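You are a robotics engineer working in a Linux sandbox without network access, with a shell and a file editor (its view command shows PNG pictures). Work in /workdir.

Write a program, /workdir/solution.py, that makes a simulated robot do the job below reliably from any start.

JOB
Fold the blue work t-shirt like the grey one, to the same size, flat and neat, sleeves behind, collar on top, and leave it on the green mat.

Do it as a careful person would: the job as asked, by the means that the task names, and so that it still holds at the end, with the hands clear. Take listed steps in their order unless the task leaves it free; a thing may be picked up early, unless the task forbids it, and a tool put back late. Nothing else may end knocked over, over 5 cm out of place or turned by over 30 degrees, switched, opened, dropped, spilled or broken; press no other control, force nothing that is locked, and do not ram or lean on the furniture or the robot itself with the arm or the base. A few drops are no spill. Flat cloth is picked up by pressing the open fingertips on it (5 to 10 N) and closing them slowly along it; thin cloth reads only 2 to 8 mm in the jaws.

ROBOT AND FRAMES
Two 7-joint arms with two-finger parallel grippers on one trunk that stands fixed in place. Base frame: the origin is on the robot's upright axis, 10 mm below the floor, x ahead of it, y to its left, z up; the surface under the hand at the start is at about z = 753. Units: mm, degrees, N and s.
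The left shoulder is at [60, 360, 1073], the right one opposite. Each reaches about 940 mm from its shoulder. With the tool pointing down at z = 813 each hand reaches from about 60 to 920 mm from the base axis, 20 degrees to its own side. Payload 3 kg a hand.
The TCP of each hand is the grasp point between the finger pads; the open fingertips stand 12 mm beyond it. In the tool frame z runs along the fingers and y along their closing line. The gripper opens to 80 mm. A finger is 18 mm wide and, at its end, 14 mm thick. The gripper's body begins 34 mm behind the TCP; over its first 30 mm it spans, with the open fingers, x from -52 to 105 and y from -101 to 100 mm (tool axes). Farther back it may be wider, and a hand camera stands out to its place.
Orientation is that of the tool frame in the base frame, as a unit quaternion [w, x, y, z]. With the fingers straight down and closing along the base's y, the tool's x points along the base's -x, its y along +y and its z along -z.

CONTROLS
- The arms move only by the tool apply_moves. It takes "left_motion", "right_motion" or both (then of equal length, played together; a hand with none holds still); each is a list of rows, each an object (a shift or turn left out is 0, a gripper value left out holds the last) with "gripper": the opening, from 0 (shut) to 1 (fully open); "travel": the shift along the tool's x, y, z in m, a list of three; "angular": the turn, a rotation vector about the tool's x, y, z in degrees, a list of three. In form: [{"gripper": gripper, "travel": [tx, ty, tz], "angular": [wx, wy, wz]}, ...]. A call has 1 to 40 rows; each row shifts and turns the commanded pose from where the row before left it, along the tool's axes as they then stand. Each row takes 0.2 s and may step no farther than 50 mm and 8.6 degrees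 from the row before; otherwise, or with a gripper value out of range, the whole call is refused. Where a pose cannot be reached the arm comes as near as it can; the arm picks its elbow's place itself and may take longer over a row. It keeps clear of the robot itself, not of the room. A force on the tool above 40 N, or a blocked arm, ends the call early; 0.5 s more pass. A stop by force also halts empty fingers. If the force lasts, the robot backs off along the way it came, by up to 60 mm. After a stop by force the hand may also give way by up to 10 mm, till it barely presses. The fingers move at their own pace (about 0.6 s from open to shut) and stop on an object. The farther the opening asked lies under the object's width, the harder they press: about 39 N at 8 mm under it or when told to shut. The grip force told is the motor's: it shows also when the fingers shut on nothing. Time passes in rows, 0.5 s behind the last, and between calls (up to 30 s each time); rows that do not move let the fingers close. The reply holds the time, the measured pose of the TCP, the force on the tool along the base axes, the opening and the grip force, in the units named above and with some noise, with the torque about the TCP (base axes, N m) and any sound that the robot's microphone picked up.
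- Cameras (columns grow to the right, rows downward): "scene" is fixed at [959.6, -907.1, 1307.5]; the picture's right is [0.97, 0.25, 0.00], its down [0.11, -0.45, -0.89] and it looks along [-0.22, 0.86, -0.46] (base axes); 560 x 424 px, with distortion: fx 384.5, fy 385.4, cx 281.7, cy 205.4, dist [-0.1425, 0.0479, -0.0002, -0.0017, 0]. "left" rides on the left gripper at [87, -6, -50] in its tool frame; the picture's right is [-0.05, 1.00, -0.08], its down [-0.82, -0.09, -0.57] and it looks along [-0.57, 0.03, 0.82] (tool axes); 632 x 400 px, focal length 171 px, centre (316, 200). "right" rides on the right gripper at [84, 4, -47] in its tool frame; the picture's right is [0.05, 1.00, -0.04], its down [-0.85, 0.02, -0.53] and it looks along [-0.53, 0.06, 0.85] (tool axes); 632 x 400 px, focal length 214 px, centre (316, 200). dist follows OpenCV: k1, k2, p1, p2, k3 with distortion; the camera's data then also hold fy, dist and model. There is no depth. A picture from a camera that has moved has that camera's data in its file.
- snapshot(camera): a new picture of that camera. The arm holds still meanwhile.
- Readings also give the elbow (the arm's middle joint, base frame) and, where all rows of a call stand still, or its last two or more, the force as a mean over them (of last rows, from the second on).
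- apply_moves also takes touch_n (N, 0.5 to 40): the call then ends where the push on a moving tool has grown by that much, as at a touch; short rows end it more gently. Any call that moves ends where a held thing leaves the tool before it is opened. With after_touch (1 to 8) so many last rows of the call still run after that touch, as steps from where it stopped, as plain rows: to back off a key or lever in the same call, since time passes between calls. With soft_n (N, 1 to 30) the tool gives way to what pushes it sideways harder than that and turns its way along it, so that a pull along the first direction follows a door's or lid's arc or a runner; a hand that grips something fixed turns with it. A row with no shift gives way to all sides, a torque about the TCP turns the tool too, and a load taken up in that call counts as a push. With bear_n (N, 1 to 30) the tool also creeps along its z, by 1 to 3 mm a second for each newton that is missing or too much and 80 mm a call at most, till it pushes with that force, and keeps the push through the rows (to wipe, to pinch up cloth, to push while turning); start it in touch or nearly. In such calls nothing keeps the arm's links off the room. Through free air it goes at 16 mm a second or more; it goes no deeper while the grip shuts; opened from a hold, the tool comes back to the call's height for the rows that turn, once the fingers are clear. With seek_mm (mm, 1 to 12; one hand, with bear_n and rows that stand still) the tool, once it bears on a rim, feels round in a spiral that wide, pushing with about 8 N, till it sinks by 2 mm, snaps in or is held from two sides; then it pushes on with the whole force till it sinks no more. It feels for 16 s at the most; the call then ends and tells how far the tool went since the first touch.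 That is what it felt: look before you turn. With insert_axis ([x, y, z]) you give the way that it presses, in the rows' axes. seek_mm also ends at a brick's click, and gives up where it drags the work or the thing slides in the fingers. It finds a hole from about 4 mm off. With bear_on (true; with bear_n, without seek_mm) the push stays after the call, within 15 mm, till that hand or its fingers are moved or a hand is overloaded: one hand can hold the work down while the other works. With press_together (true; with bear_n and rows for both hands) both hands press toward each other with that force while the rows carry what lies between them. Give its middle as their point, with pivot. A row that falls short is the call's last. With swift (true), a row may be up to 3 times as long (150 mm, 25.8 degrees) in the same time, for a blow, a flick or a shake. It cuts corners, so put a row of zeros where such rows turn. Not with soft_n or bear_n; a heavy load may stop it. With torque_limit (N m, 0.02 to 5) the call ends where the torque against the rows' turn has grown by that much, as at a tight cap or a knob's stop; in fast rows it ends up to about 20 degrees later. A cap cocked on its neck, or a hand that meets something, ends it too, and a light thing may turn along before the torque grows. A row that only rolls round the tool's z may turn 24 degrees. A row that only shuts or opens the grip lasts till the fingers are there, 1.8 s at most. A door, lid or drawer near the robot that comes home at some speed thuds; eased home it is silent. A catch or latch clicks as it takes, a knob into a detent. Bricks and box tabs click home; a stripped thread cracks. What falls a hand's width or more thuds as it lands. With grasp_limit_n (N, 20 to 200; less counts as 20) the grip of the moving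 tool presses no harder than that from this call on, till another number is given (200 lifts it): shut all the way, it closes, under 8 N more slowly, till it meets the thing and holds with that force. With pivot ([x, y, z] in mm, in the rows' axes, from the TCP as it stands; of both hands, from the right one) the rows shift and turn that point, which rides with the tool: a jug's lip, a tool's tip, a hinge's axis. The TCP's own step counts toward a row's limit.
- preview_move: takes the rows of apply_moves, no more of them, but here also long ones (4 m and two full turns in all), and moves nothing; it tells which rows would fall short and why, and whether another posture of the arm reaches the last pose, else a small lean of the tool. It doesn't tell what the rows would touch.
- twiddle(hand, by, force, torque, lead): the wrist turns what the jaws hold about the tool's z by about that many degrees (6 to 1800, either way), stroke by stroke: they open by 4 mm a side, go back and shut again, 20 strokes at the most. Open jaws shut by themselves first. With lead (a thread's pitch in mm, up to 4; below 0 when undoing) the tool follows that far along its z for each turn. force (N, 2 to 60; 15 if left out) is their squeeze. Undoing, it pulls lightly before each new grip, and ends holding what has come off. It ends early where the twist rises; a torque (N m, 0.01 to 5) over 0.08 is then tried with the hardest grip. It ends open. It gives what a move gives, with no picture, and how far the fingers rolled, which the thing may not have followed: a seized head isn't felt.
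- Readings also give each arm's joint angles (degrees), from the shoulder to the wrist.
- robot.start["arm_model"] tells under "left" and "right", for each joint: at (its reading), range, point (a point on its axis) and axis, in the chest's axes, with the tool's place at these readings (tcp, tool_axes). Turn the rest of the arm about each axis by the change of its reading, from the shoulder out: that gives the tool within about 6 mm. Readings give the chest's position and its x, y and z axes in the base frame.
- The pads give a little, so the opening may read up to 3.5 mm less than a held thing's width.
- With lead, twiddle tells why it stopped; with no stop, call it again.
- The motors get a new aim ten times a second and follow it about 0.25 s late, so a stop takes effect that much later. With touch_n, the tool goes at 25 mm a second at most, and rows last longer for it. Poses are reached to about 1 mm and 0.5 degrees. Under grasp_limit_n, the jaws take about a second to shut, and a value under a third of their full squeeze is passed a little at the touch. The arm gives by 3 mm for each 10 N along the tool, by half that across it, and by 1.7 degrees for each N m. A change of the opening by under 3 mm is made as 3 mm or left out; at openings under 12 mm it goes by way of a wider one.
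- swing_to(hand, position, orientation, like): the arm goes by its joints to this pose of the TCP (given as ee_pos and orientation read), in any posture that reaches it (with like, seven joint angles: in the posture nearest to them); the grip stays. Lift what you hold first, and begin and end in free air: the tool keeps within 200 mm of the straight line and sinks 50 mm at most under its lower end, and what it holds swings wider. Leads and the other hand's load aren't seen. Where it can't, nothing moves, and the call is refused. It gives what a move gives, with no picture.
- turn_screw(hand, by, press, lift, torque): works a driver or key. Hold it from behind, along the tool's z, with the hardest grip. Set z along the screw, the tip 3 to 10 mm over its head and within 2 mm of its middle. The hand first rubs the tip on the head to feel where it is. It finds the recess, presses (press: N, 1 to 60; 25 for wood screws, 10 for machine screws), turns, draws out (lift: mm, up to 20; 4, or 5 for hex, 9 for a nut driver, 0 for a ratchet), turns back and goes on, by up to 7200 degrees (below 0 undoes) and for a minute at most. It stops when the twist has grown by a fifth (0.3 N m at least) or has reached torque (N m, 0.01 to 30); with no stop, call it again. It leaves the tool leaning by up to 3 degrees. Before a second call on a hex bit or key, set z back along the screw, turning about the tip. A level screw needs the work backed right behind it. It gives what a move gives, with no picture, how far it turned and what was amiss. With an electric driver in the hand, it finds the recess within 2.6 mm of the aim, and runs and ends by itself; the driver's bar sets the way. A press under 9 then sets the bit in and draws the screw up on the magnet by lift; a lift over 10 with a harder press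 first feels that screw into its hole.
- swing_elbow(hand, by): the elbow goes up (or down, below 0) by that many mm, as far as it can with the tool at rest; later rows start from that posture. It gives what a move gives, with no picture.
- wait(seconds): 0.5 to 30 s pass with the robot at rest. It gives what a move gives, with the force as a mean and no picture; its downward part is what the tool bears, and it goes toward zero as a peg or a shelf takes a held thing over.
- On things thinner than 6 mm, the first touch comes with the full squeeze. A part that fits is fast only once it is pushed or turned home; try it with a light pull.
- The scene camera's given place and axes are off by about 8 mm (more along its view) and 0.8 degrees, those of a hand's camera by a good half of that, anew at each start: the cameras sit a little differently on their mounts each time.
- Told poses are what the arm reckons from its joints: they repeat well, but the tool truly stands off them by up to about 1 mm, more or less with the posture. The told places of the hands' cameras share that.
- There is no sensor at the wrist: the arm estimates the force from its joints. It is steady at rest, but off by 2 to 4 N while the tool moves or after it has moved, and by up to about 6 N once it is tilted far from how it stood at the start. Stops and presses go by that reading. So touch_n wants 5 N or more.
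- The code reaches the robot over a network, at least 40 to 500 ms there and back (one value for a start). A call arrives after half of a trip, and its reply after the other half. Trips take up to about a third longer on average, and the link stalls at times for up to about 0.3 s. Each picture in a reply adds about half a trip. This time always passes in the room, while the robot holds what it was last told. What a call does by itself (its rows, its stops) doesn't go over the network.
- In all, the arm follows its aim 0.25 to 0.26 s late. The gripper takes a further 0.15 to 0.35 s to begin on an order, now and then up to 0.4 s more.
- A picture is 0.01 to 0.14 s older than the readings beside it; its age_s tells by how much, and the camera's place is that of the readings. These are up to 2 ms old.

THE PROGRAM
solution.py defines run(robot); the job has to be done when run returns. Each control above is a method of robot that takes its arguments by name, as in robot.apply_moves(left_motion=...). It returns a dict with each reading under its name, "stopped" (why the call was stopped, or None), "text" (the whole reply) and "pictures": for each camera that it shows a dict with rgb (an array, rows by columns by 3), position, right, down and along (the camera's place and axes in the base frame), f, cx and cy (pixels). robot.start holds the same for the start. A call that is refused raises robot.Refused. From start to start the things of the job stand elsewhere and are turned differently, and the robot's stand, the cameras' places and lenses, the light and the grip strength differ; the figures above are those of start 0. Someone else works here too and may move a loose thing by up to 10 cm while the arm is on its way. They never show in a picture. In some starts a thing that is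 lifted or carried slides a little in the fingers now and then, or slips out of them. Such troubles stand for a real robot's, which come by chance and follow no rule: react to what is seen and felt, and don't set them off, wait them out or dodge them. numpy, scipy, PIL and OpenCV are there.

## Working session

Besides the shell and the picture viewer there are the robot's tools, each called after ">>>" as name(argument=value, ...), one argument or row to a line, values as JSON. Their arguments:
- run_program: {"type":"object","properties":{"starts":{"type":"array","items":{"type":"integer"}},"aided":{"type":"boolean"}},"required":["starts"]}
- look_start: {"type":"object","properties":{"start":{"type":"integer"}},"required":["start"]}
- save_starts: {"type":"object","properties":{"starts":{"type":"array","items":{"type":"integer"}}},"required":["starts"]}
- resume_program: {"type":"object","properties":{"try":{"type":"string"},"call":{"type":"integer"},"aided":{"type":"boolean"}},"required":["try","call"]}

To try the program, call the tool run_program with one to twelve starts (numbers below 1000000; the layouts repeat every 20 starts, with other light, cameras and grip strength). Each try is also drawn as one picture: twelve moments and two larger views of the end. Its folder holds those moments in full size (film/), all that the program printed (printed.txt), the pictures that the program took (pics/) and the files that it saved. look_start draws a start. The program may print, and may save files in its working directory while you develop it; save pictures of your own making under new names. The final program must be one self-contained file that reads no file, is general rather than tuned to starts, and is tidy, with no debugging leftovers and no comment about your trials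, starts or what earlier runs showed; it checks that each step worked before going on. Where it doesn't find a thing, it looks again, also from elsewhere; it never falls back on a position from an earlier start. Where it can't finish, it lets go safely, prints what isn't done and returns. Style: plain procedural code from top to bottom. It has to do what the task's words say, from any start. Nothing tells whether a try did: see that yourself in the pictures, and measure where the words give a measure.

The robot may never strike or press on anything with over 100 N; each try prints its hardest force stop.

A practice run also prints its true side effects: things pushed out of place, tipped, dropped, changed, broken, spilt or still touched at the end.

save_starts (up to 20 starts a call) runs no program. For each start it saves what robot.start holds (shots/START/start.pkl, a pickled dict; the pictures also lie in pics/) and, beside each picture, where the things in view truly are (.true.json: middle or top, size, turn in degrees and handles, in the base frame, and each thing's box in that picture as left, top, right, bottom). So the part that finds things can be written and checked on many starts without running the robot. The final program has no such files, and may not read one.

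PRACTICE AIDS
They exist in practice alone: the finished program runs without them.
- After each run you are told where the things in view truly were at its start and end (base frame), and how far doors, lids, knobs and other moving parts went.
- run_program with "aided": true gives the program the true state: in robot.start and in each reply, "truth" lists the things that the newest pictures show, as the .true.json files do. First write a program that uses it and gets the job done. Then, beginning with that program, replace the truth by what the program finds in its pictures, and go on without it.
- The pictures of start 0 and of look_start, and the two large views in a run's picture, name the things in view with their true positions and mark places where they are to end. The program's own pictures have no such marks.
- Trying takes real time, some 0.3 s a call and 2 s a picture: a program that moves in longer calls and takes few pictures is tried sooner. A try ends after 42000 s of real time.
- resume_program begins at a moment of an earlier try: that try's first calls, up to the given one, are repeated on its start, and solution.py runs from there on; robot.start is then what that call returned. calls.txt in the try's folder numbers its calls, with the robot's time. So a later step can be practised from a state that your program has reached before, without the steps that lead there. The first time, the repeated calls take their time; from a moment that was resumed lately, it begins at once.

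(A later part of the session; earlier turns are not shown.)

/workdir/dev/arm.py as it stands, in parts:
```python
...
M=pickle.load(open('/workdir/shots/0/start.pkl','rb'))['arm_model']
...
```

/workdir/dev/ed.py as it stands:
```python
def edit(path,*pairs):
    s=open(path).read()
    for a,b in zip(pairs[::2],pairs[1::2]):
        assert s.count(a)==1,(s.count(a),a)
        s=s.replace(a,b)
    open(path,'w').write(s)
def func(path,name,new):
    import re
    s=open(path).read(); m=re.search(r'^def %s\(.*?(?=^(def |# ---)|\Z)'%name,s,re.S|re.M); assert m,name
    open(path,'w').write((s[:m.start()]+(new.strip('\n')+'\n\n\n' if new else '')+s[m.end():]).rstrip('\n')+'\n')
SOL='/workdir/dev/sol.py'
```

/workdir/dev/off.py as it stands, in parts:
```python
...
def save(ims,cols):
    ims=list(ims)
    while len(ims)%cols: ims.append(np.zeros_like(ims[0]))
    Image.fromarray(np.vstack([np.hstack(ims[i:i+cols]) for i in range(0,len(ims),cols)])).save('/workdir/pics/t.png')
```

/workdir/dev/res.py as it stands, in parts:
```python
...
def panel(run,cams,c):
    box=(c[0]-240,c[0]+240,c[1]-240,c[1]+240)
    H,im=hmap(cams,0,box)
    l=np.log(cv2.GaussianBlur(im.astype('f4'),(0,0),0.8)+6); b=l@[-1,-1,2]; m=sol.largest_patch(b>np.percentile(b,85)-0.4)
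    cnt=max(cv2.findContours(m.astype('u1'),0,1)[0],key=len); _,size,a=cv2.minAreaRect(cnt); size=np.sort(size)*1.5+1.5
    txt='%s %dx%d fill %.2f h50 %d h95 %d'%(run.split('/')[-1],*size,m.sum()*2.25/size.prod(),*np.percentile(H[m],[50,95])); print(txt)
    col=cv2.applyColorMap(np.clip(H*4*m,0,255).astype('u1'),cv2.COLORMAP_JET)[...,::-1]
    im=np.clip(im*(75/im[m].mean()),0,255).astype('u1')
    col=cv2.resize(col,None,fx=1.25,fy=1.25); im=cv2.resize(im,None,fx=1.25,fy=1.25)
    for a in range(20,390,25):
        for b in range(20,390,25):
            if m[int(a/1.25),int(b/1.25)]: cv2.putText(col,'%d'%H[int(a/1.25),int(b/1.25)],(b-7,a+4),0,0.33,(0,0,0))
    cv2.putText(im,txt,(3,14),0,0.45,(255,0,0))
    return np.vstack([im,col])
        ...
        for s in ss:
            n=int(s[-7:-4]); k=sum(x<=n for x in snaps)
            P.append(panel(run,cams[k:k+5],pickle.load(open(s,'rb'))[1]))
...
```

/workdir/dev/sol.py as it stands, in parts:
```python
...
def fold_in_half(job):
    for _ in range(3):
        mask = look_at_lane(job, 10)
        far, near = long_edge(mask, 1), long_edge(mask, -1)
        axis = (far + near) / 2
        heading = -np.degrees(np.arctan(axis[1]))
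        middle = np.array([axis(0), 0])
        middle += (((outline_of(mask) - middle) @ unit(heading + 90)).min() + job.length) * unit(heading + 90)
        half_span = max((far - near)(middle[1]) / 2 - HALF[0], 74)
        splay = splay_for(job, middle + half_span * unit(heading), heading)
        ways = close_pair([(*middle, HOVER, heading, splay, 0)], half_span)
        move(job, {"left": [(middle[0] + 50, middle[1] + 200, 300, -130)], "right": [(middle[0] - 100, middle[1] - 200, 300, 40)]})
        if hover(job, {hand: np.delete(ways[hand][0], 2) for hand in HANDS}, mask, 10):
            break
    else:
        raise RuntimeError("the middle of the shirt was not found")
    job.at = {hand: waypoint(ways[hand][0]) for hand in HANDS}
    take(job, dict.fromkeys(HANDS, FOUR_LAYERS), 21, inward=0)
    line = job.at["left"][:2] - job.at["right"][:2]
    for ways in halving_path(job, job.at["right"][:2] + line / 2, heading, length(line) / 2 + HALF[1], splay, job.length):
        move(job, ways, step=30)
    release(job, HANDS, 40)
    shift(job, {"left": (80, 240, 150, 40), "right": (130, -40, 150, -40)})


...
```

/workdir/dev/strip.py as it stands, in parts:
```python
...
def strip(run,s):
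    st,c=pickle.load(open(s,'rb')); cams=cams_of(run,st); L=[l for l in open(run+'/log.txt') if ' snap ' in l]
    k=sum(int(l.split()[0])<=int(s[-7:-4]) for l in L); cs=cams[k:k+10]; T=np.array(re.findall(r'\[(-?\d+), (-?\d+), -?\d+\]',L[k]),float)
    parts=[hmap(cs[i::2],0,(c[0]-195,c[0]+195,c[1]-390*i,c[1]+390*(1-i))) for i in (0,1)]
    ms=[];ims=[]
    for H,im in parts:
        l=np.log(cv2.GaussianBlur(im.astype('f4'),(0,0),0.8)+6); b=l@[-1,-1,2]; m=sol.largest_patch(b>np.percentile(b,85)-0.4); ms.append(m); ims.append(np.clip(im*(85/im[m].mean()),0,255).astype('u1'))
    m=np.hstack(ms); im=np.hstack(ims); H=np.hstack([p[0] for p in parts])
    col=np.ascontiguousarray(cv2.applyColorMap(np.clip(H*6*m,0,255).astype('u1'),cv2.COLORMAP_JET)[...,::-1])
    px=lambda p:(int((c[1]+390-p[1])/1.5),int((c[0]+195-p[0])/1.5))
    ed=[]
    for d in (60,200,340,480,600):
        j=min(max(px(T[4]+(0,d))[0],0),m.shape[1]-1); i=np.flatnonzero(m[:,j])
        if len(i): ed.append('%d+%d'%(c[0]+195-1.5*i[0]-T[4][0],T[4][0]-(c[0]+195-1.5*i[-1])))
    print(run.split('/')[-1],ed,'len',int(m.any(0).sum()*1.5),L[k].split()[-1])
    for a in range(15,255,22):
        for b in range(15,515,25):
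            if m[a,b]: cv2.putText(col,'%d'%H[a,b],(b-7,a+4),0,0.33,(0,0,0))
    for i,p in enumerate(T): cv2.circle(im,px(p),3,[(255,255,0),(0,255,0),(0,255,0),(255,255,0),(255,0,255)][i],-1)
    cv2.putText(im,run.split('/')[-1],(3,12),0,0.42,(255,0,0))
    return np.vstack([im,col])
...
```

>>> resume_program(
  try="028_start13",
  call=100,
  aided=true,
)

```text
start 13: the program ran to its end; ended at 216 s after 26 calls; force stops 0; side effects: none; picture: runs/029_start13/film.png
truly, at the start (base frame, mm): green mat top [574.0, -372.0, 737.0], turned -90.0 degrees; blue work t-shirt middle [634.0, 320.0, 738.0], its own corners (two of the hem, then the upper outer ends) [[473.0, 618.0, 736.0], [762.0, 222.0, 742.0], [782.0, -50.0, 735.0], [731.0, 672.0, 735.0]], the middle of its top edge [888.0, 321.0, 736.0], 75% lying open
truly, at the end (base frame, mm): green mat top [574.0, -372.0, 737.0], turned -90.0 degrees; blue work t-shirt middle [564.0, -340.0, 751.0], its own corners (two of the hem, then the upper outer ends) [[684.0, -306.0, 753.0], [705.0, -434.0, 748.0], [666.0, -319.0, 757.0], [669.0, -354.0, 743.0]], the middle of its top edge [728.0, -336.0, 739.0], 28% lying open
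top 38
```

```bash
cd /workdir; python3 dev/res.py runs/028_start13 runs/029_start13; grep -v snap runs/029_start13/log.txt | cut -c1-260 | head -18
```

```text
028_start13 319x364 fill 0.85 h50 30 h95 44
029_start13 480x480 fill 0.97 h50 30 h95 68
variant 0 {}
fold_in_half from call 0
  1 t=170.7 l[260, 162, 491] F[-2, 1, 0] w79.7 j48,7,-25,87,-11,92,-67 r[260, -199, 489] F[1, 1, 2] w80.0 j0,4,23,91,-15,91,-67
  4 t=174.2 l[353, 290, 300] F[0, 1, 0] w79.7 j32,19,-29,101,10,63,-130 r[206, -111, 300] F[-2, -2, 2] w80.0 j3,2,24,122,-1,56,-12
hover from call 4
  5 t=177.3 l[384, 85, 101] F[0, 2, 2] w59.5 j7,55,22,71,-16,67,-154 r[224, 94, 100] F[-2, 0, 1] w60.2 j34,38,10,104,-33,32,71
 -> hover True {'left': [386.0, 88.0, 100.0, -183.0, 10.0, 0.0], 'right': [231.0, 93.0, 100.0, -3.0, 16.0, 0.0]} {'left': [384.0, 87.0, -183.0, 10.0, 0.0], 'right': [225.0, 94.0, -3.0, 16.0]}
pinch from call 7
  8 t=179.8 l[384, 88, 20] F[-1, 1, 1] w59.5 j8,63,20,68,-18,61,-153 r[226, 95, 21] F[-1, -1, 2] w60.2 j37,47,5,100,-36,25,75
  9 t=181.0 l[384, 88, 17] F[-1, 2, 6] w59.5 j8,63,20,68,-18,61,-153 r[227, 94, 19] F[-3, -1, 5] w60.2 j37,48,5,100,-36,25,75
  10 t=184.6 l[384, 87, 18] F[0, 2, 6] w7.0 j8,63,20,68,-18,61,-153 r[228, 95, 18] F[-2, -2, 7] w7.0 j37,48,5,100,-36,24,75
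 -> pinch None  
  11 t=192.4 l[429, -252, 386] F[0, 0, -1] w6.4 j38,65,6,42,-3,4,-54 r[430, -421, 387] F[-2, 0, 1] w6.4 j0,35,-19,63,33,90,-107
  12 t=197.4 l[78, -257, 37] F[1, 0, 2] w6.4 j53,50,7,92,0,30,-33 r[77, -424, 37] F[0, 0, 2] w6.4 j6,17,-14,153,58,23,-153
  13 t=200.2 l[78, -258, 36] F[0, 3, 0] w40.3 j53,50,7,92,0,30,-33 r[77, -424, 37] F[-1, 0, 2] w40.3 j6,17,-14,153,57,23,-152
  14 t=201.6 l[79, -255, 106] F[-1, 2, 0] w40.3 j52,42,8,95,0,35,-32 r[79, -422, 106] F[0, -1, 1] w40.3 j9,1,-20,158,36,28,-134
  15 t=203.6 l[160, -16, 257] F[-2, 0, 1] w40.3 j45,6,-5,126,3,38,-12 r[210, -462, 256] F[-2, -2, 1] w40.3 j5,-5,-19,139,19,41,-79
  16 t=206.2 l[251, 399, 401] F[-2, 0, 1] w40.3 j20,-5,-24,115,-2,70,-3
```

View /workdir/pics/t.png

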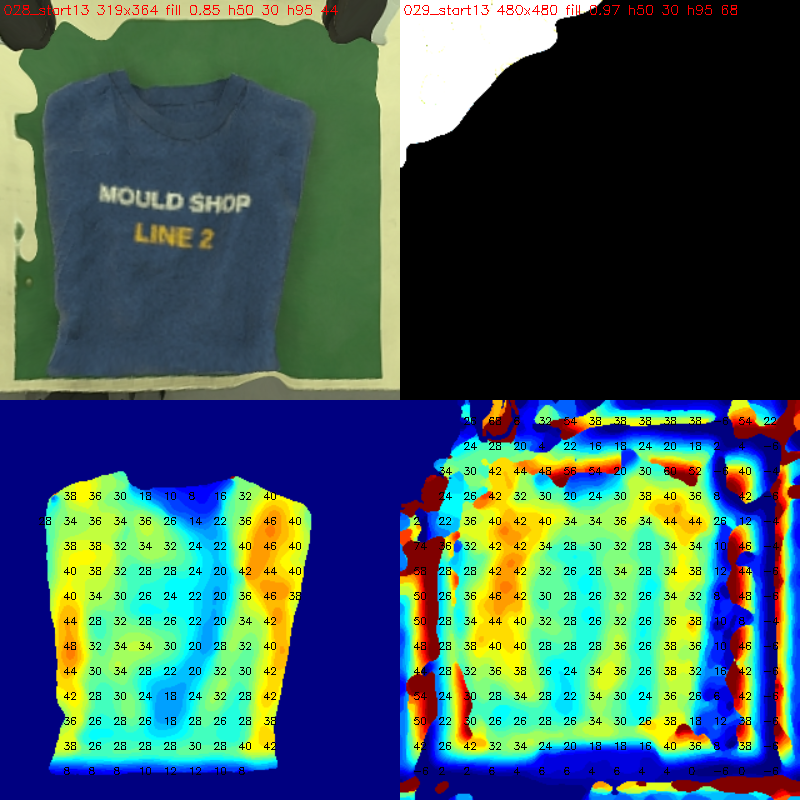

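```bash
cd /workdir; ls runs/029_start13/pics | grep png | tr '\n' ' '; cat > /tmp/e.py <<'EOF'
from ed import *
edit('/workdir/dev/res.py',"k=sum(x<=n for x in snaps)","k=len(cams)-sum(x>n for x in snaps)",
"print(txt)","rows=np.flatnonzero(m.any(1)); print(txt,'widths',[int(m[rows[-1]-int(d/1.5)].sum()*1.5) for d in (25,100,200,280)],'u',int(c[0]+240-1.5*rows[-1]),int(c[0]+240-1.5*rows[0]),'v',*np.int_(240-1.5*np.flatnonzero(m.any(0))[[0,-1]]))")
edit('/workdir/dev/strip.py',"cs=cams[k:k+10]","cs=cams[k+len(cams)-len(L):][:10]")
EOF
PYTHONPATH=dev python3 /tmp/e.py;  python3 dev/res.py runs/028_start13 runs/029_start13
```

```text
124_right.png 126_left.png 127_right.png 131_left.png 132_right.png 145_right.png 147_right.png 149_right.png 151_right.png 154_right.png 028_start13 319x364 fill 0.85 h50 30 h95 44 widths [265, 270, 295, 316] u 19 382 v 186 -132
029_start13 299x367 fill 0.86 h50 32 h95 44 widths [250, 264, 282, 297] u 40 409 v 184 -114
```

View /workdir/pics/t.png

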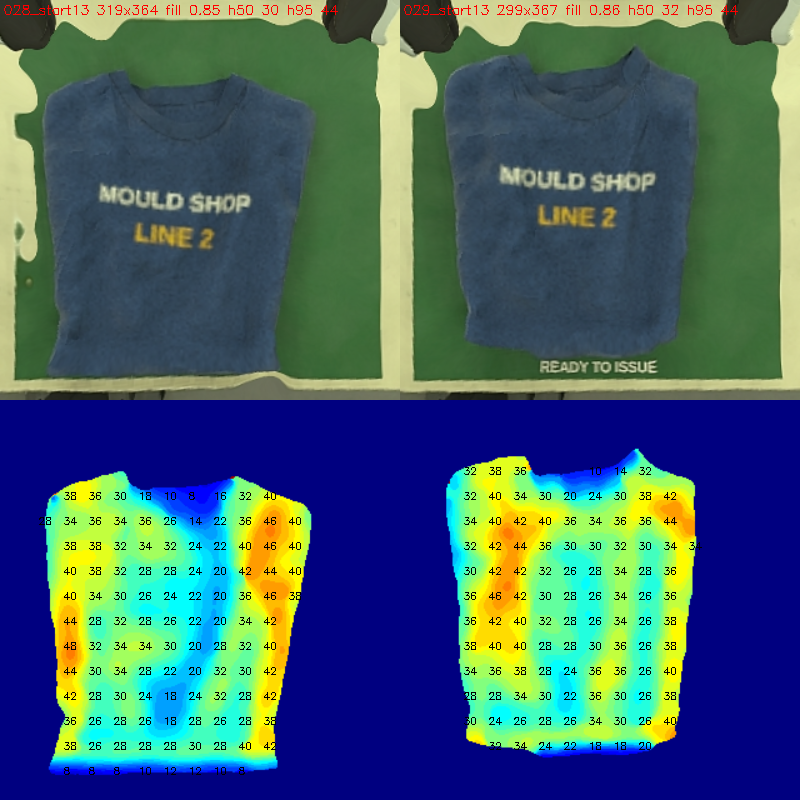

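```bash
cd /workdir/dev; python3 -c "
from arm import M
print(M['left']['range'],M['right']['range'])"; sed -i 's/        move(job, ways, step=30)/        move(job, ways, step=HALF[4])/; s/^HALF = .*/HALF = (42, 4, 8, 0, 30)/' sol.py; python3 mk.py ../runs/028_start13/state_100.pkl <<< "globals()['HALF']=(42,10,14,4,30);_half(job)"
```

```text
[[-164.0, 164.0], [-99.0, 99.0], [-164.0, 164.0], [6.0, 174.0], [-164.0, 164.0], [-33.0, 179.0], [-209.0, 119.0]] [[-164.0, 164.0], [-99.0, 99.0], [-164.0, 164.0], [6.0, 174.0], [-164.0, 164.0], [-33.0, 179.0], [-209.0, 119.0]]
```

>>> resume_program(
  try="028_start13",
  call=100,
  aided=true,
)

```text
start 13: the program ran to its end; ended at 218 s after 26 calls; force stops 0; side effects: none; picture: runs/030_start13/film.png
truly, at the start (base frame, mm): green mat top [574.0, -372.0, 737.0], turned -90.0 degrees; blue work t-shirt middle [634.0, 320.0, 738.0], its own corners (two of the hem, then the upper outer ends) [[473.0, 618.0, 736.0], [762.0, 222.0, 742.0], [782.0, -50.0, 735.0], [731.0, 672.0, 735.0]], the middle of its top edge [888.0, 321.0, 736.0], 75% lying open
truly, at the end (base frame, mm): green mat top [574.0, -372.0, 737.0], turned -90.0 degrees; blue work t-shirt middle [563.0, -339.0, 752.0], its own corners (two of the hem, then the upper outer ends) [[678.0, -293.0, 752.0], [703.0, -424.0, 746.0], [663.0, -311.0, 767.0], [663.0, -323.0, 749.0]], the middle of its top edge [725.0, -329.0, 739.0], 28% lying open
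top 41
```

```bash
cd /workdir/dev; python3 mk.py ../runs/028_start13/state_100.pkl <<< "globals()['HALF']=(42,9,5,0,45);_half(job)"
```

```text
(no output)
```

>>> resume_program(
  try="028_start13",
  call=100,
  aided=true,
)

```text
start 13: the program ran to its end; ended at 219 s after 26 calls; force stops 0; side effects: none; picture: runs/031_start13/film.png
truly, at the start (base frame, mm): green mat top [574.0, -372.0, 737.0], turned -90.0 degrees; blue work t-shirt middle [634.0, 320.0, 738.0], its own corners (two of the hem, then the upper outer ends) [[473.0, 618.0, 736.0], [762.0, 222.0, 742.0], [782.0, -50.0, 735.0], [731.0, 672.0, 735.0]], the middle of its top edge [888.0, 321.0, 736.0], 75% lying open
truly, at the end (base frame, mm): green mat top [574.0, -372.0, 737.0], turned -90.0 degrees; blue work t-shirt middle [564.0, -341.0, 750.0], its own corners (two of the hem, then the upper outer ends) [[684.0, -290.0, 745.0], [711.0, -436.0, 752.0], [665.0, -323.0, 756.0], [658.0, -349.0, 742.0]], the middle of its top edge [729.0, -337.0, 739.0], 29% lying open
top 41
```

```bash
cd /workdir; python3 dev/res.py runs/029_start13 runs/03[01]_start13; grep -h "^  1[12] " runs/03[01]_start13/log.txt | cut -c1-260
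```

```text
029_start13 299x367 fill 0.86 h50 32 h95 44 widths [250, 264, 282, 297] u 40 409 v 184 -114
030_start13 289x361 fill 0.87 h50 34 h95 46 widths [252, 261, 276, 282] u 42 403 v 177 -112
031_start13 303x357 fill 0.87 h50 32 h95 42 widths [258, 264, 286, 301] u 43 400 v 181 -120
  11 t=190.9 l[432, -249, 385] F[-1, 0, 0] w6.4 j35,64,15,43,3,4,-68 r[432, -426, 389] F[-2, 2, 0] w6.7 j7,41,-36,59,50,98,-112
  12 t=195.8 l[79, -251, 37] F[0, 0, 2] w6.1 j52,49,8,97,5,23,-38 r[78, -431, 36] F[1, 1, 1] w6.7 j26,21,-36,150,67,35,-162
  11 t=190.4 l[430, -251, 383] F[-2, -1, 0] w6.7 j40,64,-0,42,-8,4,-44 r[430, -426, 387] F[-1, 0, 0] w6.4 j-2,35,-15,63,28,89,-106
  12 t=194.5 l[78, -250, 37] F[3, -2, 0] w6.4 j51,49,9,94,-3,28,-31 r[78, -428, 36] F[-1, 2, 2] w6.4 j1,17,-9,153,56,22,-152
```

View /workdir/pics/t.png

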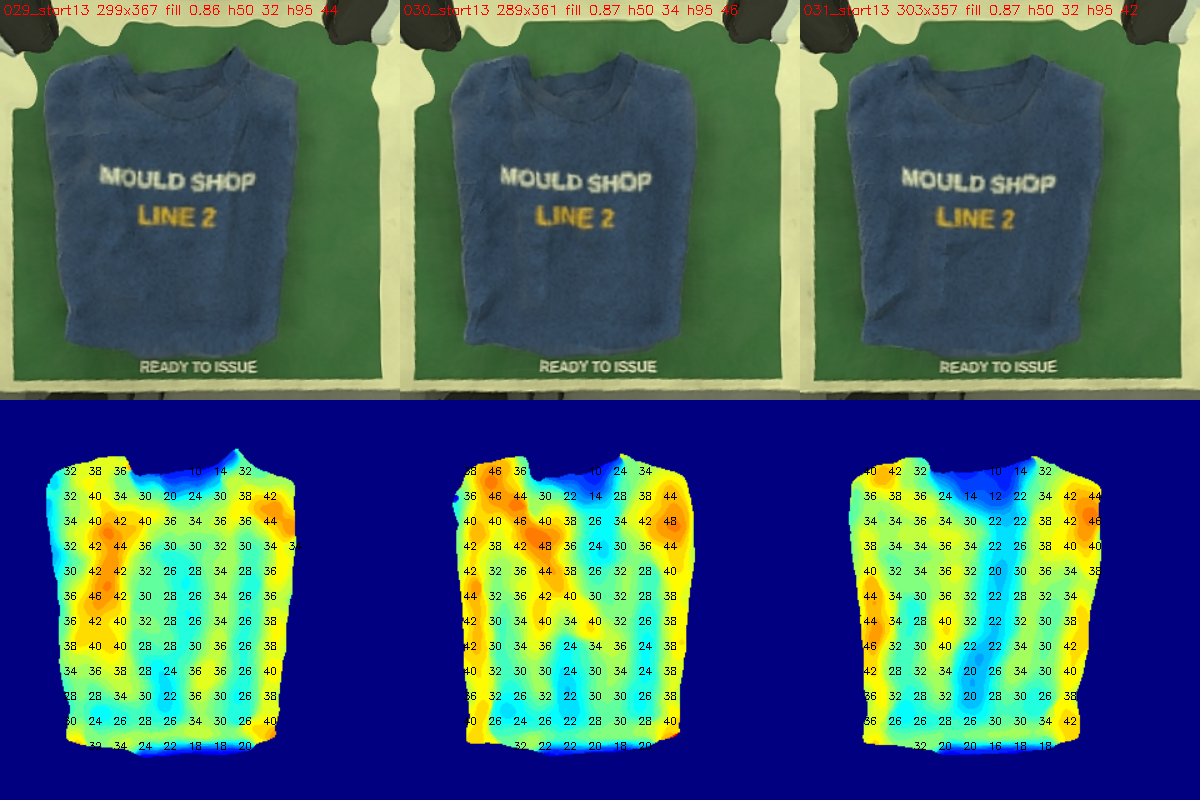

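```bash
cd /workdir; sed -n '/take_left_side/,/fold_near_side/p' runs/028_start5/log.txt | grep -v "^ -> pinch\|from call" | cut -c1-170; python3 dev/stages.py 4 : runs/028_start5
```

```text
  11 t=25.2 l[301, 398, 490] F[1, 1, 0] w80.0 r[299, -220, 490] F[-1, -2, -1] w80.0
  12 snap left TRUTH corners [[183, 727, 1], [429, 303, 7], [421, 30, 0], [446, 753, 0]] neck [564, 387, 1] top 17
  13 snap right TRUTH corners [[183, 727, 1], [429, 303, 7], [421, 30, 0], [446, 753, 0]] neck [564, 387, 1] top 17
 fit [563. 379.] -2.4 1.006 1.00
  14 t=29.9 l[345, 100, 100] F[-1, 0, 0] w60.0
  15 snap left TRUTH corners [[183, 727, 1], [429, 303, 7], [421, 30, 0], [446, 753, 0]] neck [564, 387, 1] top 17
 -> hover True {'left': [347.0, 94.0, 100.0, -32.0, 0.0, 0.0], 'right': [300.0, -220.0, 490.0, 0.0, -15.0, 0.0]} {'left': [345.0, 98.0, -32.0, 0.0]}
  16 t=31.4 l[347, 93, 18] F[-1, -1, 0] w60.0
  17 t=32.7 l[347, 93, 16] F[-3, -1, 8] w60.0
  18 t=35.1 l[348, 93, 16] F[-1, 0, 7] w3.9
  19 t=39.5 l[38, -361, 21] F[0, 0, 1] w3.9
  20 t=41.5 l[38, -361, 21] F[-1, 0, 0] w44.5
  21 t=42.9 l[39, -362, 94] F[0, -1, -2] w44.5
 -> drag [-304.65909312 -459.73332544]  
  22 t=47.9 l[300, 259, 489] F[0, 0, 0] w44.5 r[300, -220, 490] F[0, -1, -1] w80.0
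  23 snap left TRUTH corners [[184, 260, 3], [196, -229, 15], [69, -422, 3], [427, 155, 2]] neck [347, -220, 4] top 33
  24 snap right TRUTH corners [[184, 260, 3], [196, -229, 15], [69, -422, 3], [427, 155, 2]] neck [347, -220, 4] top 33
 fit [ 337. -229.] -34.0 1.006 0.98
  25 t=53.5 l[156, 225, 100] F[0, 0, 1] w59.5 r[379, -107, 100] F[-1, -2, 0] w59.8
  26 snap left TRUTH corners [[184, 260, 3], [196, -229, 15], [69, -422, 3], [427, 155, 2]] neck [347, -220, 4] top 33
  27 snap right TRUTH corners [[184, 260, 3], [196, -229, 15], [69, -422, 3], [427, 155, 2]] neck [347, -220, 4] top 33
 -> hover True {'left': [156.0, 221.0, 100.0, -42.0, 0.0, 0.0], 'right': [368.0, -102.0, 100.0, 146.0, -8.0, 0.0]} {'left': [155.0, 226.0, -42.0], 'right': [379.0, -106.0
  28 t=55.5 l[156, 222, 18] F[-1, -1, 1] w49.6 r[369, -102, 21] F[0, -1, 0] w49.9
  29 t=56.8 l[156, 221, 16] F[0, 1, 5] w49.6 r[370, -102, 18] F[-4, -2, 7] w49.8
  30 t=60.4 l[156, 220, 16] F[0, -2, 9] w2.4 r[370, -102, 18] F[0, -1, 7] w2.5
  31 t=63.8 l[156, 221, 17] F[0, -1, 3] w59.8
  32 t=65.0 l[154, 222, 84] F[-1, -1, 0] w60.0
  33 t=65.8 l[160, 218, 89] F[0, 1, -1] w60.0
  34 t=67.1 l[159, 218, 18] F[0, -1, 1] w60.0
  35 t=68.4 l[160, 218, 16] F[-2, -1, 7] w60.1
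  36 t=71.6 l[160, 217, 16] F[-1, -2, 5] w2.5
  37 t=74.2 l[160, 217, 17] F[0, -1, 1] w59.5
  38 t=75.5 l[159, 218, 84] F[0, -1, 0] w59.7
  39 t=76.3 l[163, 215, 89] F[0, 0, -1] w59.7
  40 t=77.6 l[164, 215, 19] F[0, 0, 1] w59.7
  41 t=78.8 l[164, 215, 17] F[0, 0, 5] w59.7
  42 t=81.5 l[164, 214, 17] F[-2, -1, 6] w2.5
  43 t=84.1 l[163, 214, 18] F[0, -1, 2] w60.1
  44 t=85.3 l[164, 215, 85] F[-1, 0, -1] w60.4
  45 t=86.2 l[167, 211, 88] F[0, -1, 1] w60.4
  46 t=87.4 l[167, 211, 18] F[0, 0, 2] w60.3
  47 t=88.6 l[167, 211, 17] F[-1, 0, 5] w60.4
  48 t=93.1 l[167, 211, 17] F[-1, -2, 8] w2.9
  49 t=99.3 l[-19, 189, 598] F[0, -1, 0] w3.0 r[-19, -391, 519] F[-1, -1, -1] w2.5
  50 t=100.3 l[-20, 200, 602] F[-1, -1, -1] w3.0 r[-19, -391, 519] F[-2, 1, -1] w2.5
  51 t=101.3 l[-20, 212, 602] F[-1, -2, -1] w3.0 r[-19, -391, 519] F[-2, 2, -1] w2.5
  52 t=102.2 l[-20, 224, 606] F[0, -3, 0] w3.0 r[-19, -391, 518] F[-3, 2, -1] w2.5
  53 t=103.0 l[-21, 235, 606] F[-1, -4, 0] w3.0 r[-19, -391, 518] F[-2, 2, -1] w2.5
  54 t=103.9 l[-19, 247, 608] F[0, -5, 0] w3.0 r[-19, -390, 519] F[-1, 2, -1] w2.5
  55 t=104.7 l[-20, 256, 609] F[-2, -5, 0] w3.0 r[-18, -390, 519] F[-1, 3, 0] w2.5
 -> tighten 656.7486656691373  
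  56 t=110.2 l[477, 253, 26] F[-2, -5, 1] w3.1 r[380, -394, 28] F[-1, 4, 0] w2.7
  57 t=111.1 l[474, 248, 24] F[0, -2, 1] w3.0 r[382, -387, 26] F[-1, -1, -1] w2.7
  58 t=112.8 l[475, 249, 24] F[0, 0, 1] w45.1 r[382, -386, 26] F[-1, -2, 0] w2.7
  59 t=114.1 l[474, 246, 94] F[-1, 0, 0] w45.1 r[382, -386, 26] F[-1, -2, 0] w2.7
  60 t=118.3 l[280, 141, 490] F[1, -1, 0] w45.1 r[382, -386, 26] F[-2, -2, 1] w2.7
  61 snap left TRUTH corners [[460, 237, 15], [77, 213, 1], [-21, -233, -51], [290, -212, 3]] neck [279, -385, 4] top 52
  62 t=121.3 l[385, 241, 100] F[-1, 0, 2] w60.1 r[382, -386, 26] F[-2, -2, 0] w2.7
  63 snap left TRUTH corners [[460, 237, 15], [77, 213, 1], [-21, -233, -51], [290, -212, 3]] neck [279, -385, 4] top 52
 -> hover True {'left': [382.0, 238.0, 100.0, -92.0, 0.0, 0.0], 'right': [381.0, -384.0, 26.0, 90.0, 0.0, 0.0]} {'left': [384.0, 242.0, -92.0]}
  64 t=122.9 l[382, 238, 18] F[0, -1, 1] w60.1 r[382, -386, 26] F[-2, -2, 0] w2.7
  65 t=124.1 l[382, 238, 14] F[1, -1, 3] w60.1 r[382, -386, 26] F[-2, -2, 0] w2.7
  66 t=125.3 l[382, 238, 14] F[-1, 0, 7] w60.3 r[382, -386, 26] F[-2, -2, 0] w2.7
  67 t=128.8 l[383, 238, 14] F[1, -2, 7] w3.8 r[382, -386, 26] F[-2, -2, 0] w2.7
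  68 t=132.8 l[101, 199, 259] F[-1, 0, 0] w3.8 r[101, -398, 299] F[-1, 0, -1] w2.5
  69 t=133.8 l[100, 213, 259] F[-1, -3, 0] w3.8 r[101, -398, 299] F[-2, -1, 0] w2.5
  70 t=134.6 l[100, 225, 259] F[0, 0, 0] w3.8 r[101, -399, 299] F[-2, -1, 0] w2.5
  71 t=136.2 l[100, 239, 258] F[1, -2, 0] w3.8 r[101, -399, 299] F[-2, -1, -1] w2.5
  72 t=137.1 l[99, 249, 256] F[0, -2, 0] w3.8 r[101, -399, 299] F[-2, 1, 0] w2.5
  73 t=137.9 l[100, 262, 256] F[0, -5, -1] w3.8 r[101, -398, 299] F[-2, 3, -1] w2.5
  74 t=138.8 l[100, 270, 255] F[0, -6, 0] w3.8 r[101, -398, 299] F[-2, 4, -1] w2.5
 -> tighten 671.118572161556  
  75 t=142.2 l[429, 272, 23] F[0, -6, 0] w3.8 r[435, -398, 28] F[-3, 2, 2] w2.7
  76 t=143.3 l[430, 264, 24] F[0, -2, 0] w3.8 r[435, -391, 25] F[0, 0, 2] w2.7
  77 t=144.7 l[430, 265, 24] F[0, -1, 0] w35.7 r[436, -392, 25] F[0, -1, 1] w35.5
  78 t=146.1 l[431, 262, 94] F[-2, -1, 1] w35.7 r[434, -388, 96] F[0, -1, 0] w35.7
```

View /workdir/pics/t.png

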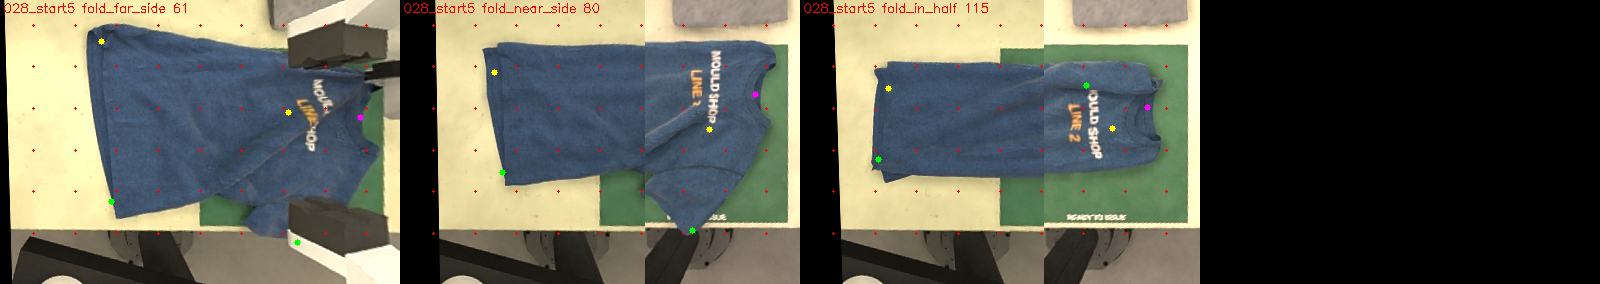

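```bash
cd /workdir; sed -n '/fold_near_side/,$p' runs/028_start5/log.txt | grep -v "^ -> pinch\|from call\|, 30[01]\]\|, 299\]" | uniq -f4 | cut -c1-200;  python3 dev/res.py runs/028_start5 runs/028_start0 runs/028_start1 runs/028_start19
```

```text
  79 t=149.7 l[259, 73, 490] F[0, -1, 0] w35.7 r[262, -290, 491] F[0, -1, -1] w35.7
  80 snap left TRUTH corners [[385, 254, 1], [147, 234, 1], [6, -221, 6], [249, -263, 12]] neck [333, -373, 4] top 46
  82 t=153.5 l[212, 222, 100] F[0, -1, 0] w59.7 r[217, -361, 100] F[0, -1, 0] w59.7
  83 snap left TRUTH corners [[385, 254, 1], [147, 234, 1], [6, -221, 6], [249, -263, 12]] neck [333, -373, 4] top 46
 -> hover True {'left': [214.0, 218.0, 100.0, -88.0, 0.0, 0.0], 'right': [216.0, -362.0, 100.0, 92.0, 0.0, 0.0]} {'left': [212.0, 222.0, -88.0], 'right': [217.0, -360.0, 92.0]}
  85 t=156.1 l[213, 219, 18] F[0, -1, 0] w59.7 r[216, -363, 21] F[-2, -2, 1] w59.7
  86 t=157.3 l[214, 218, 15] F[-2, -3, 6] w59.7 r[216, -363, 18] F[0, -3, 5] w59.5
  87 t=165.0 l[214, 218, 15] F[0, 0, 7] w4.0 r[216, -363, 17] F[-2, -2, 7] w7.3
  88 t=168.7 l[411, 231, 212] F[-1, -1, 0] w3.9 r[421, -358, 236] F[-1, -2, 0] w2.7
  89 t=169.6 l[409, 243, 214] F[-2, -1, 0] w3.9 r[421, -358, 236] F[0, -2, 0] w2.7
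  90 t=170.4 l[410, 255, 214] F[-1, -1, 0] w3.9 r[421, -358, 237] F[0, -2, -1] w2.7
  91 t=171.3 l[409, 267, 214] F[-1, -2, -1] w3.9 r[421, -357, 236] F[0, -2, -1] w2.7
  92 t=172.1 l[409, 280, 213] F[-1, -2, -1] w3.9 r[421, -357, 236] F[-1, -2, -2] w2.7
  93 t=173.0 l[409, 291, 212] F[-1, -4, 0] w3.9 r[421, -357, 236] F[0, 0, -2] w2.7
  94 t=173.8 l[409, 303, 212] F[0, -4, 0] w3.9 r[421, -356, 236] F[0, 1, -1] w2.7
 -> tighten 660.7411872282436  
  95 t=176.9 l[178, 297, 25] F[-1, -6, 2] w3.9 r[187, -363, 28] F[0, 1, 0] w2.7
  96 t=177.7 l[178, 289, 23] F[0, -1, 1] w3.9 r[185, -355, 25] F[0, -3, 1] w2.7
  97 t=179.0 l[178, 289, 24] F[0, 0, 0] w35.9 r[185, -355, 25] F[0, -2, -1] w35.7
  98 t=180.2 l[178, 288, 93] F[1, -1, 0] w35.9 r[186, -353, 96] F[-1, 1, -2] w35.7
  100 snap left TRUTH corners [[348, 267, 1], [178, 291, 2], [355, -207, 8], [252, -271, 9]] neck [303, -355, 4] top 54
  114 t=194.6 l[261, 72, 491] F[0, -1, 1] w80.0 r[262, -286, 490] F[-1, -1, -1] w80.0
  115 snap left TRUTH corners [[348, 267, 1], [178, 291, 2], [355, -207, 8], [252, -271, 9]] neck [303, -355, 4] top 54
  118 t=200.7 l[366, -25, 100] F[0, 1, 0] w60.0 r[187, -28, 101] F[-1, -2, 0] w60.0
  119 snap left TRUTH corners [[348, 267, 1], [178, 291, 2], [355, -207, 8], [252, -271, 9]] neck [303, -355, 4] top 54
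 -> hover True {'left': [362.0, -24.0, 100.0, -179.0, 8.0, 0.0], 'right': [194.0, -29.0, 100.0, 1.0, 11.0, 0.0]} {'left': [365.0, -26.0, -179.0, 8.0, 0.0], 'right': [188.0, -29.0, 1.0, 11.0]}
  121 t=202.5 l[366, -26, 24] F[-1, 0, 0] w60.0 r[188, -29, 24] F[0, -2, 1] w59.8
  122 t=203.7 l[365, -26, 19] F[1, 1, 7] w59.8 r[189, -28, 21] F[-1, -3, 4] w59.8
  123 t=212.2 l[365, -26, 20] F[0, 0, 7] w7.9 r[190, -29, 20] F[-2, -4, 6] w3.8
  124 t=214.9 r[190, -30, 21] F[0, -1, 0] w60.0
  125 t=216.1 r[187, -28, 89] F[-1, -1, -1] w60.3
  126 t=217.0 r[187, -29, 94] F[0, -2, 0] w60.3
  127 t=218.2 r[188, -28, 24] F[0, -2, -1] w60.3
  128 t=219.4 r[190, -27, 20] F[-2, -2, 8] w60.4
  129 t=227.9 r[190, -27, 21] F[-1, -2, 7] w7.5
  130 t=233.8 l[421, -128, 393] F[-2, -2, -1] w3.1 r[422, -318, 392] F[-1, -1, 1] w4.5
  131 t=238.2 l[65, -128, 37] F[1, -2, 2] w3.1 r[66, -317, 35] F[1, -1, 0] w4.6
  132 t=239.5 l[65, -128, 37] F[0, -2, 2] w40.2 r[66, -316, 35] F[0, -1, -1] w39.4
  133 t=240.9 l[66, -126, 105] F[1, 0, 1] w40.2 r[66, -318, 106] F[-1, 0, 0] w39.6
  134 t=242.9 l[145, 113, 256] F[0, 0, 0] w40.2 r[197, -356, 256] F[0, -1, -1] w39.6
  135 t=245.3 l[250, 400, 401] F[0, 0, 1] w40.2
  137 snap right TRUTH corners [[329, -137, 4], [361, -379, 19], [292, -291, 13], [342, -20, 10]] neck [376, -225, 7] top 50
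2230 s real
028_start5 357x382 fill 0.81 h50 42 h95 54 widths [247, 322, 367, 382] u 25 381 v 205 -175
028_start0 304x355 fill 0.85 h50 32 h95 46 widths [240, 271, 286, 301] u 35 389 v 151 -151
028_start1 307x371 fill 0.83 h50 18 h95 40 widths [252, 265, 283, 304] u 38 408 v 160 -145
028_start19 336x380 fill 0.77 h50 26 h95 44 widths [261, 258, 289, 312] u 7 400 v 211 -118
```

View /workdir/pics/t.png

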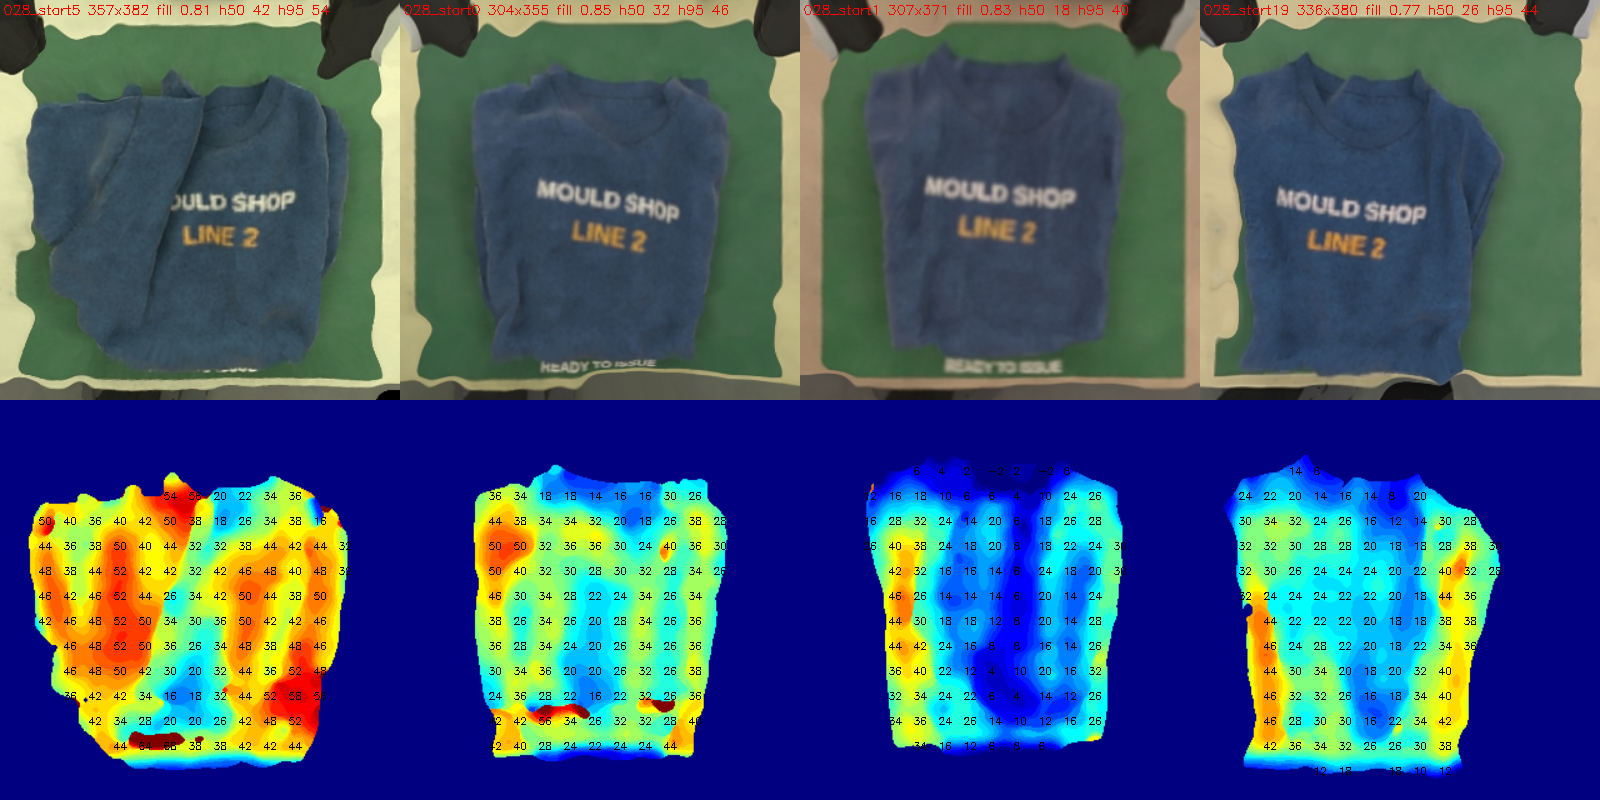

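```bash
cd /workdir; ls runs/028_start5/pics | grep png | tr '\n' ' '; ls runs/028_start5/film; python3 - <<'EOF'
import glob
from PIL import Image
import numpy as np
R=sorted(glob.glob('/workdir/runs/028_start5/pics/*right.png'))
print(R[7:11])
ims=[np.array(Image.open(f).convert('RGB')) for f in R[7:11]]
ims=[np.clip(i*1.6,0,255).astype('u1') for i in ims]
Image.fromarray(np.vstack([np.hstack(ims[:2]),np.hstack(ims[2:])])).save('/workdir/pics/t.png')
EOF
```

```text
000_left.png 000_right.png 000_scene.png 003_right.png 011_right.png 013_right.png 016_left.png 017_right.png 019_left.png 030_left.png 031_right.png 034_left.png 035_right.png 079_left.png 081_left.png 101_left.png 103_right.png 105_left.png 106_right.png 125_left.png 126_right.png 128_left.png 129_right.png 131_left.png 132_right.png 134_left.png 135_right.png 137_left.png 138_right.png 141_left.png 142_right.png 145_left.png 146_right.png 166_right.png 168_right.png 170_right.png 172_right.png 174_right.png 00_0s.png
01_20s.png
02_40s.png
03_54s.png
04_72s.png
05_93s.png
06_111s.png
07_133s.png
08_165s.png
09_183s.png
10_228s.png
11_254s.png
['/workdir/runs/028_start5/pics/103_right.png', '/workdir/runs/028_start5/pics/106_right.png', '/workdir/runs/028_start5/pics/126_right.png', '/workdir/runs/028_start5/pics/129_right.png']
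```

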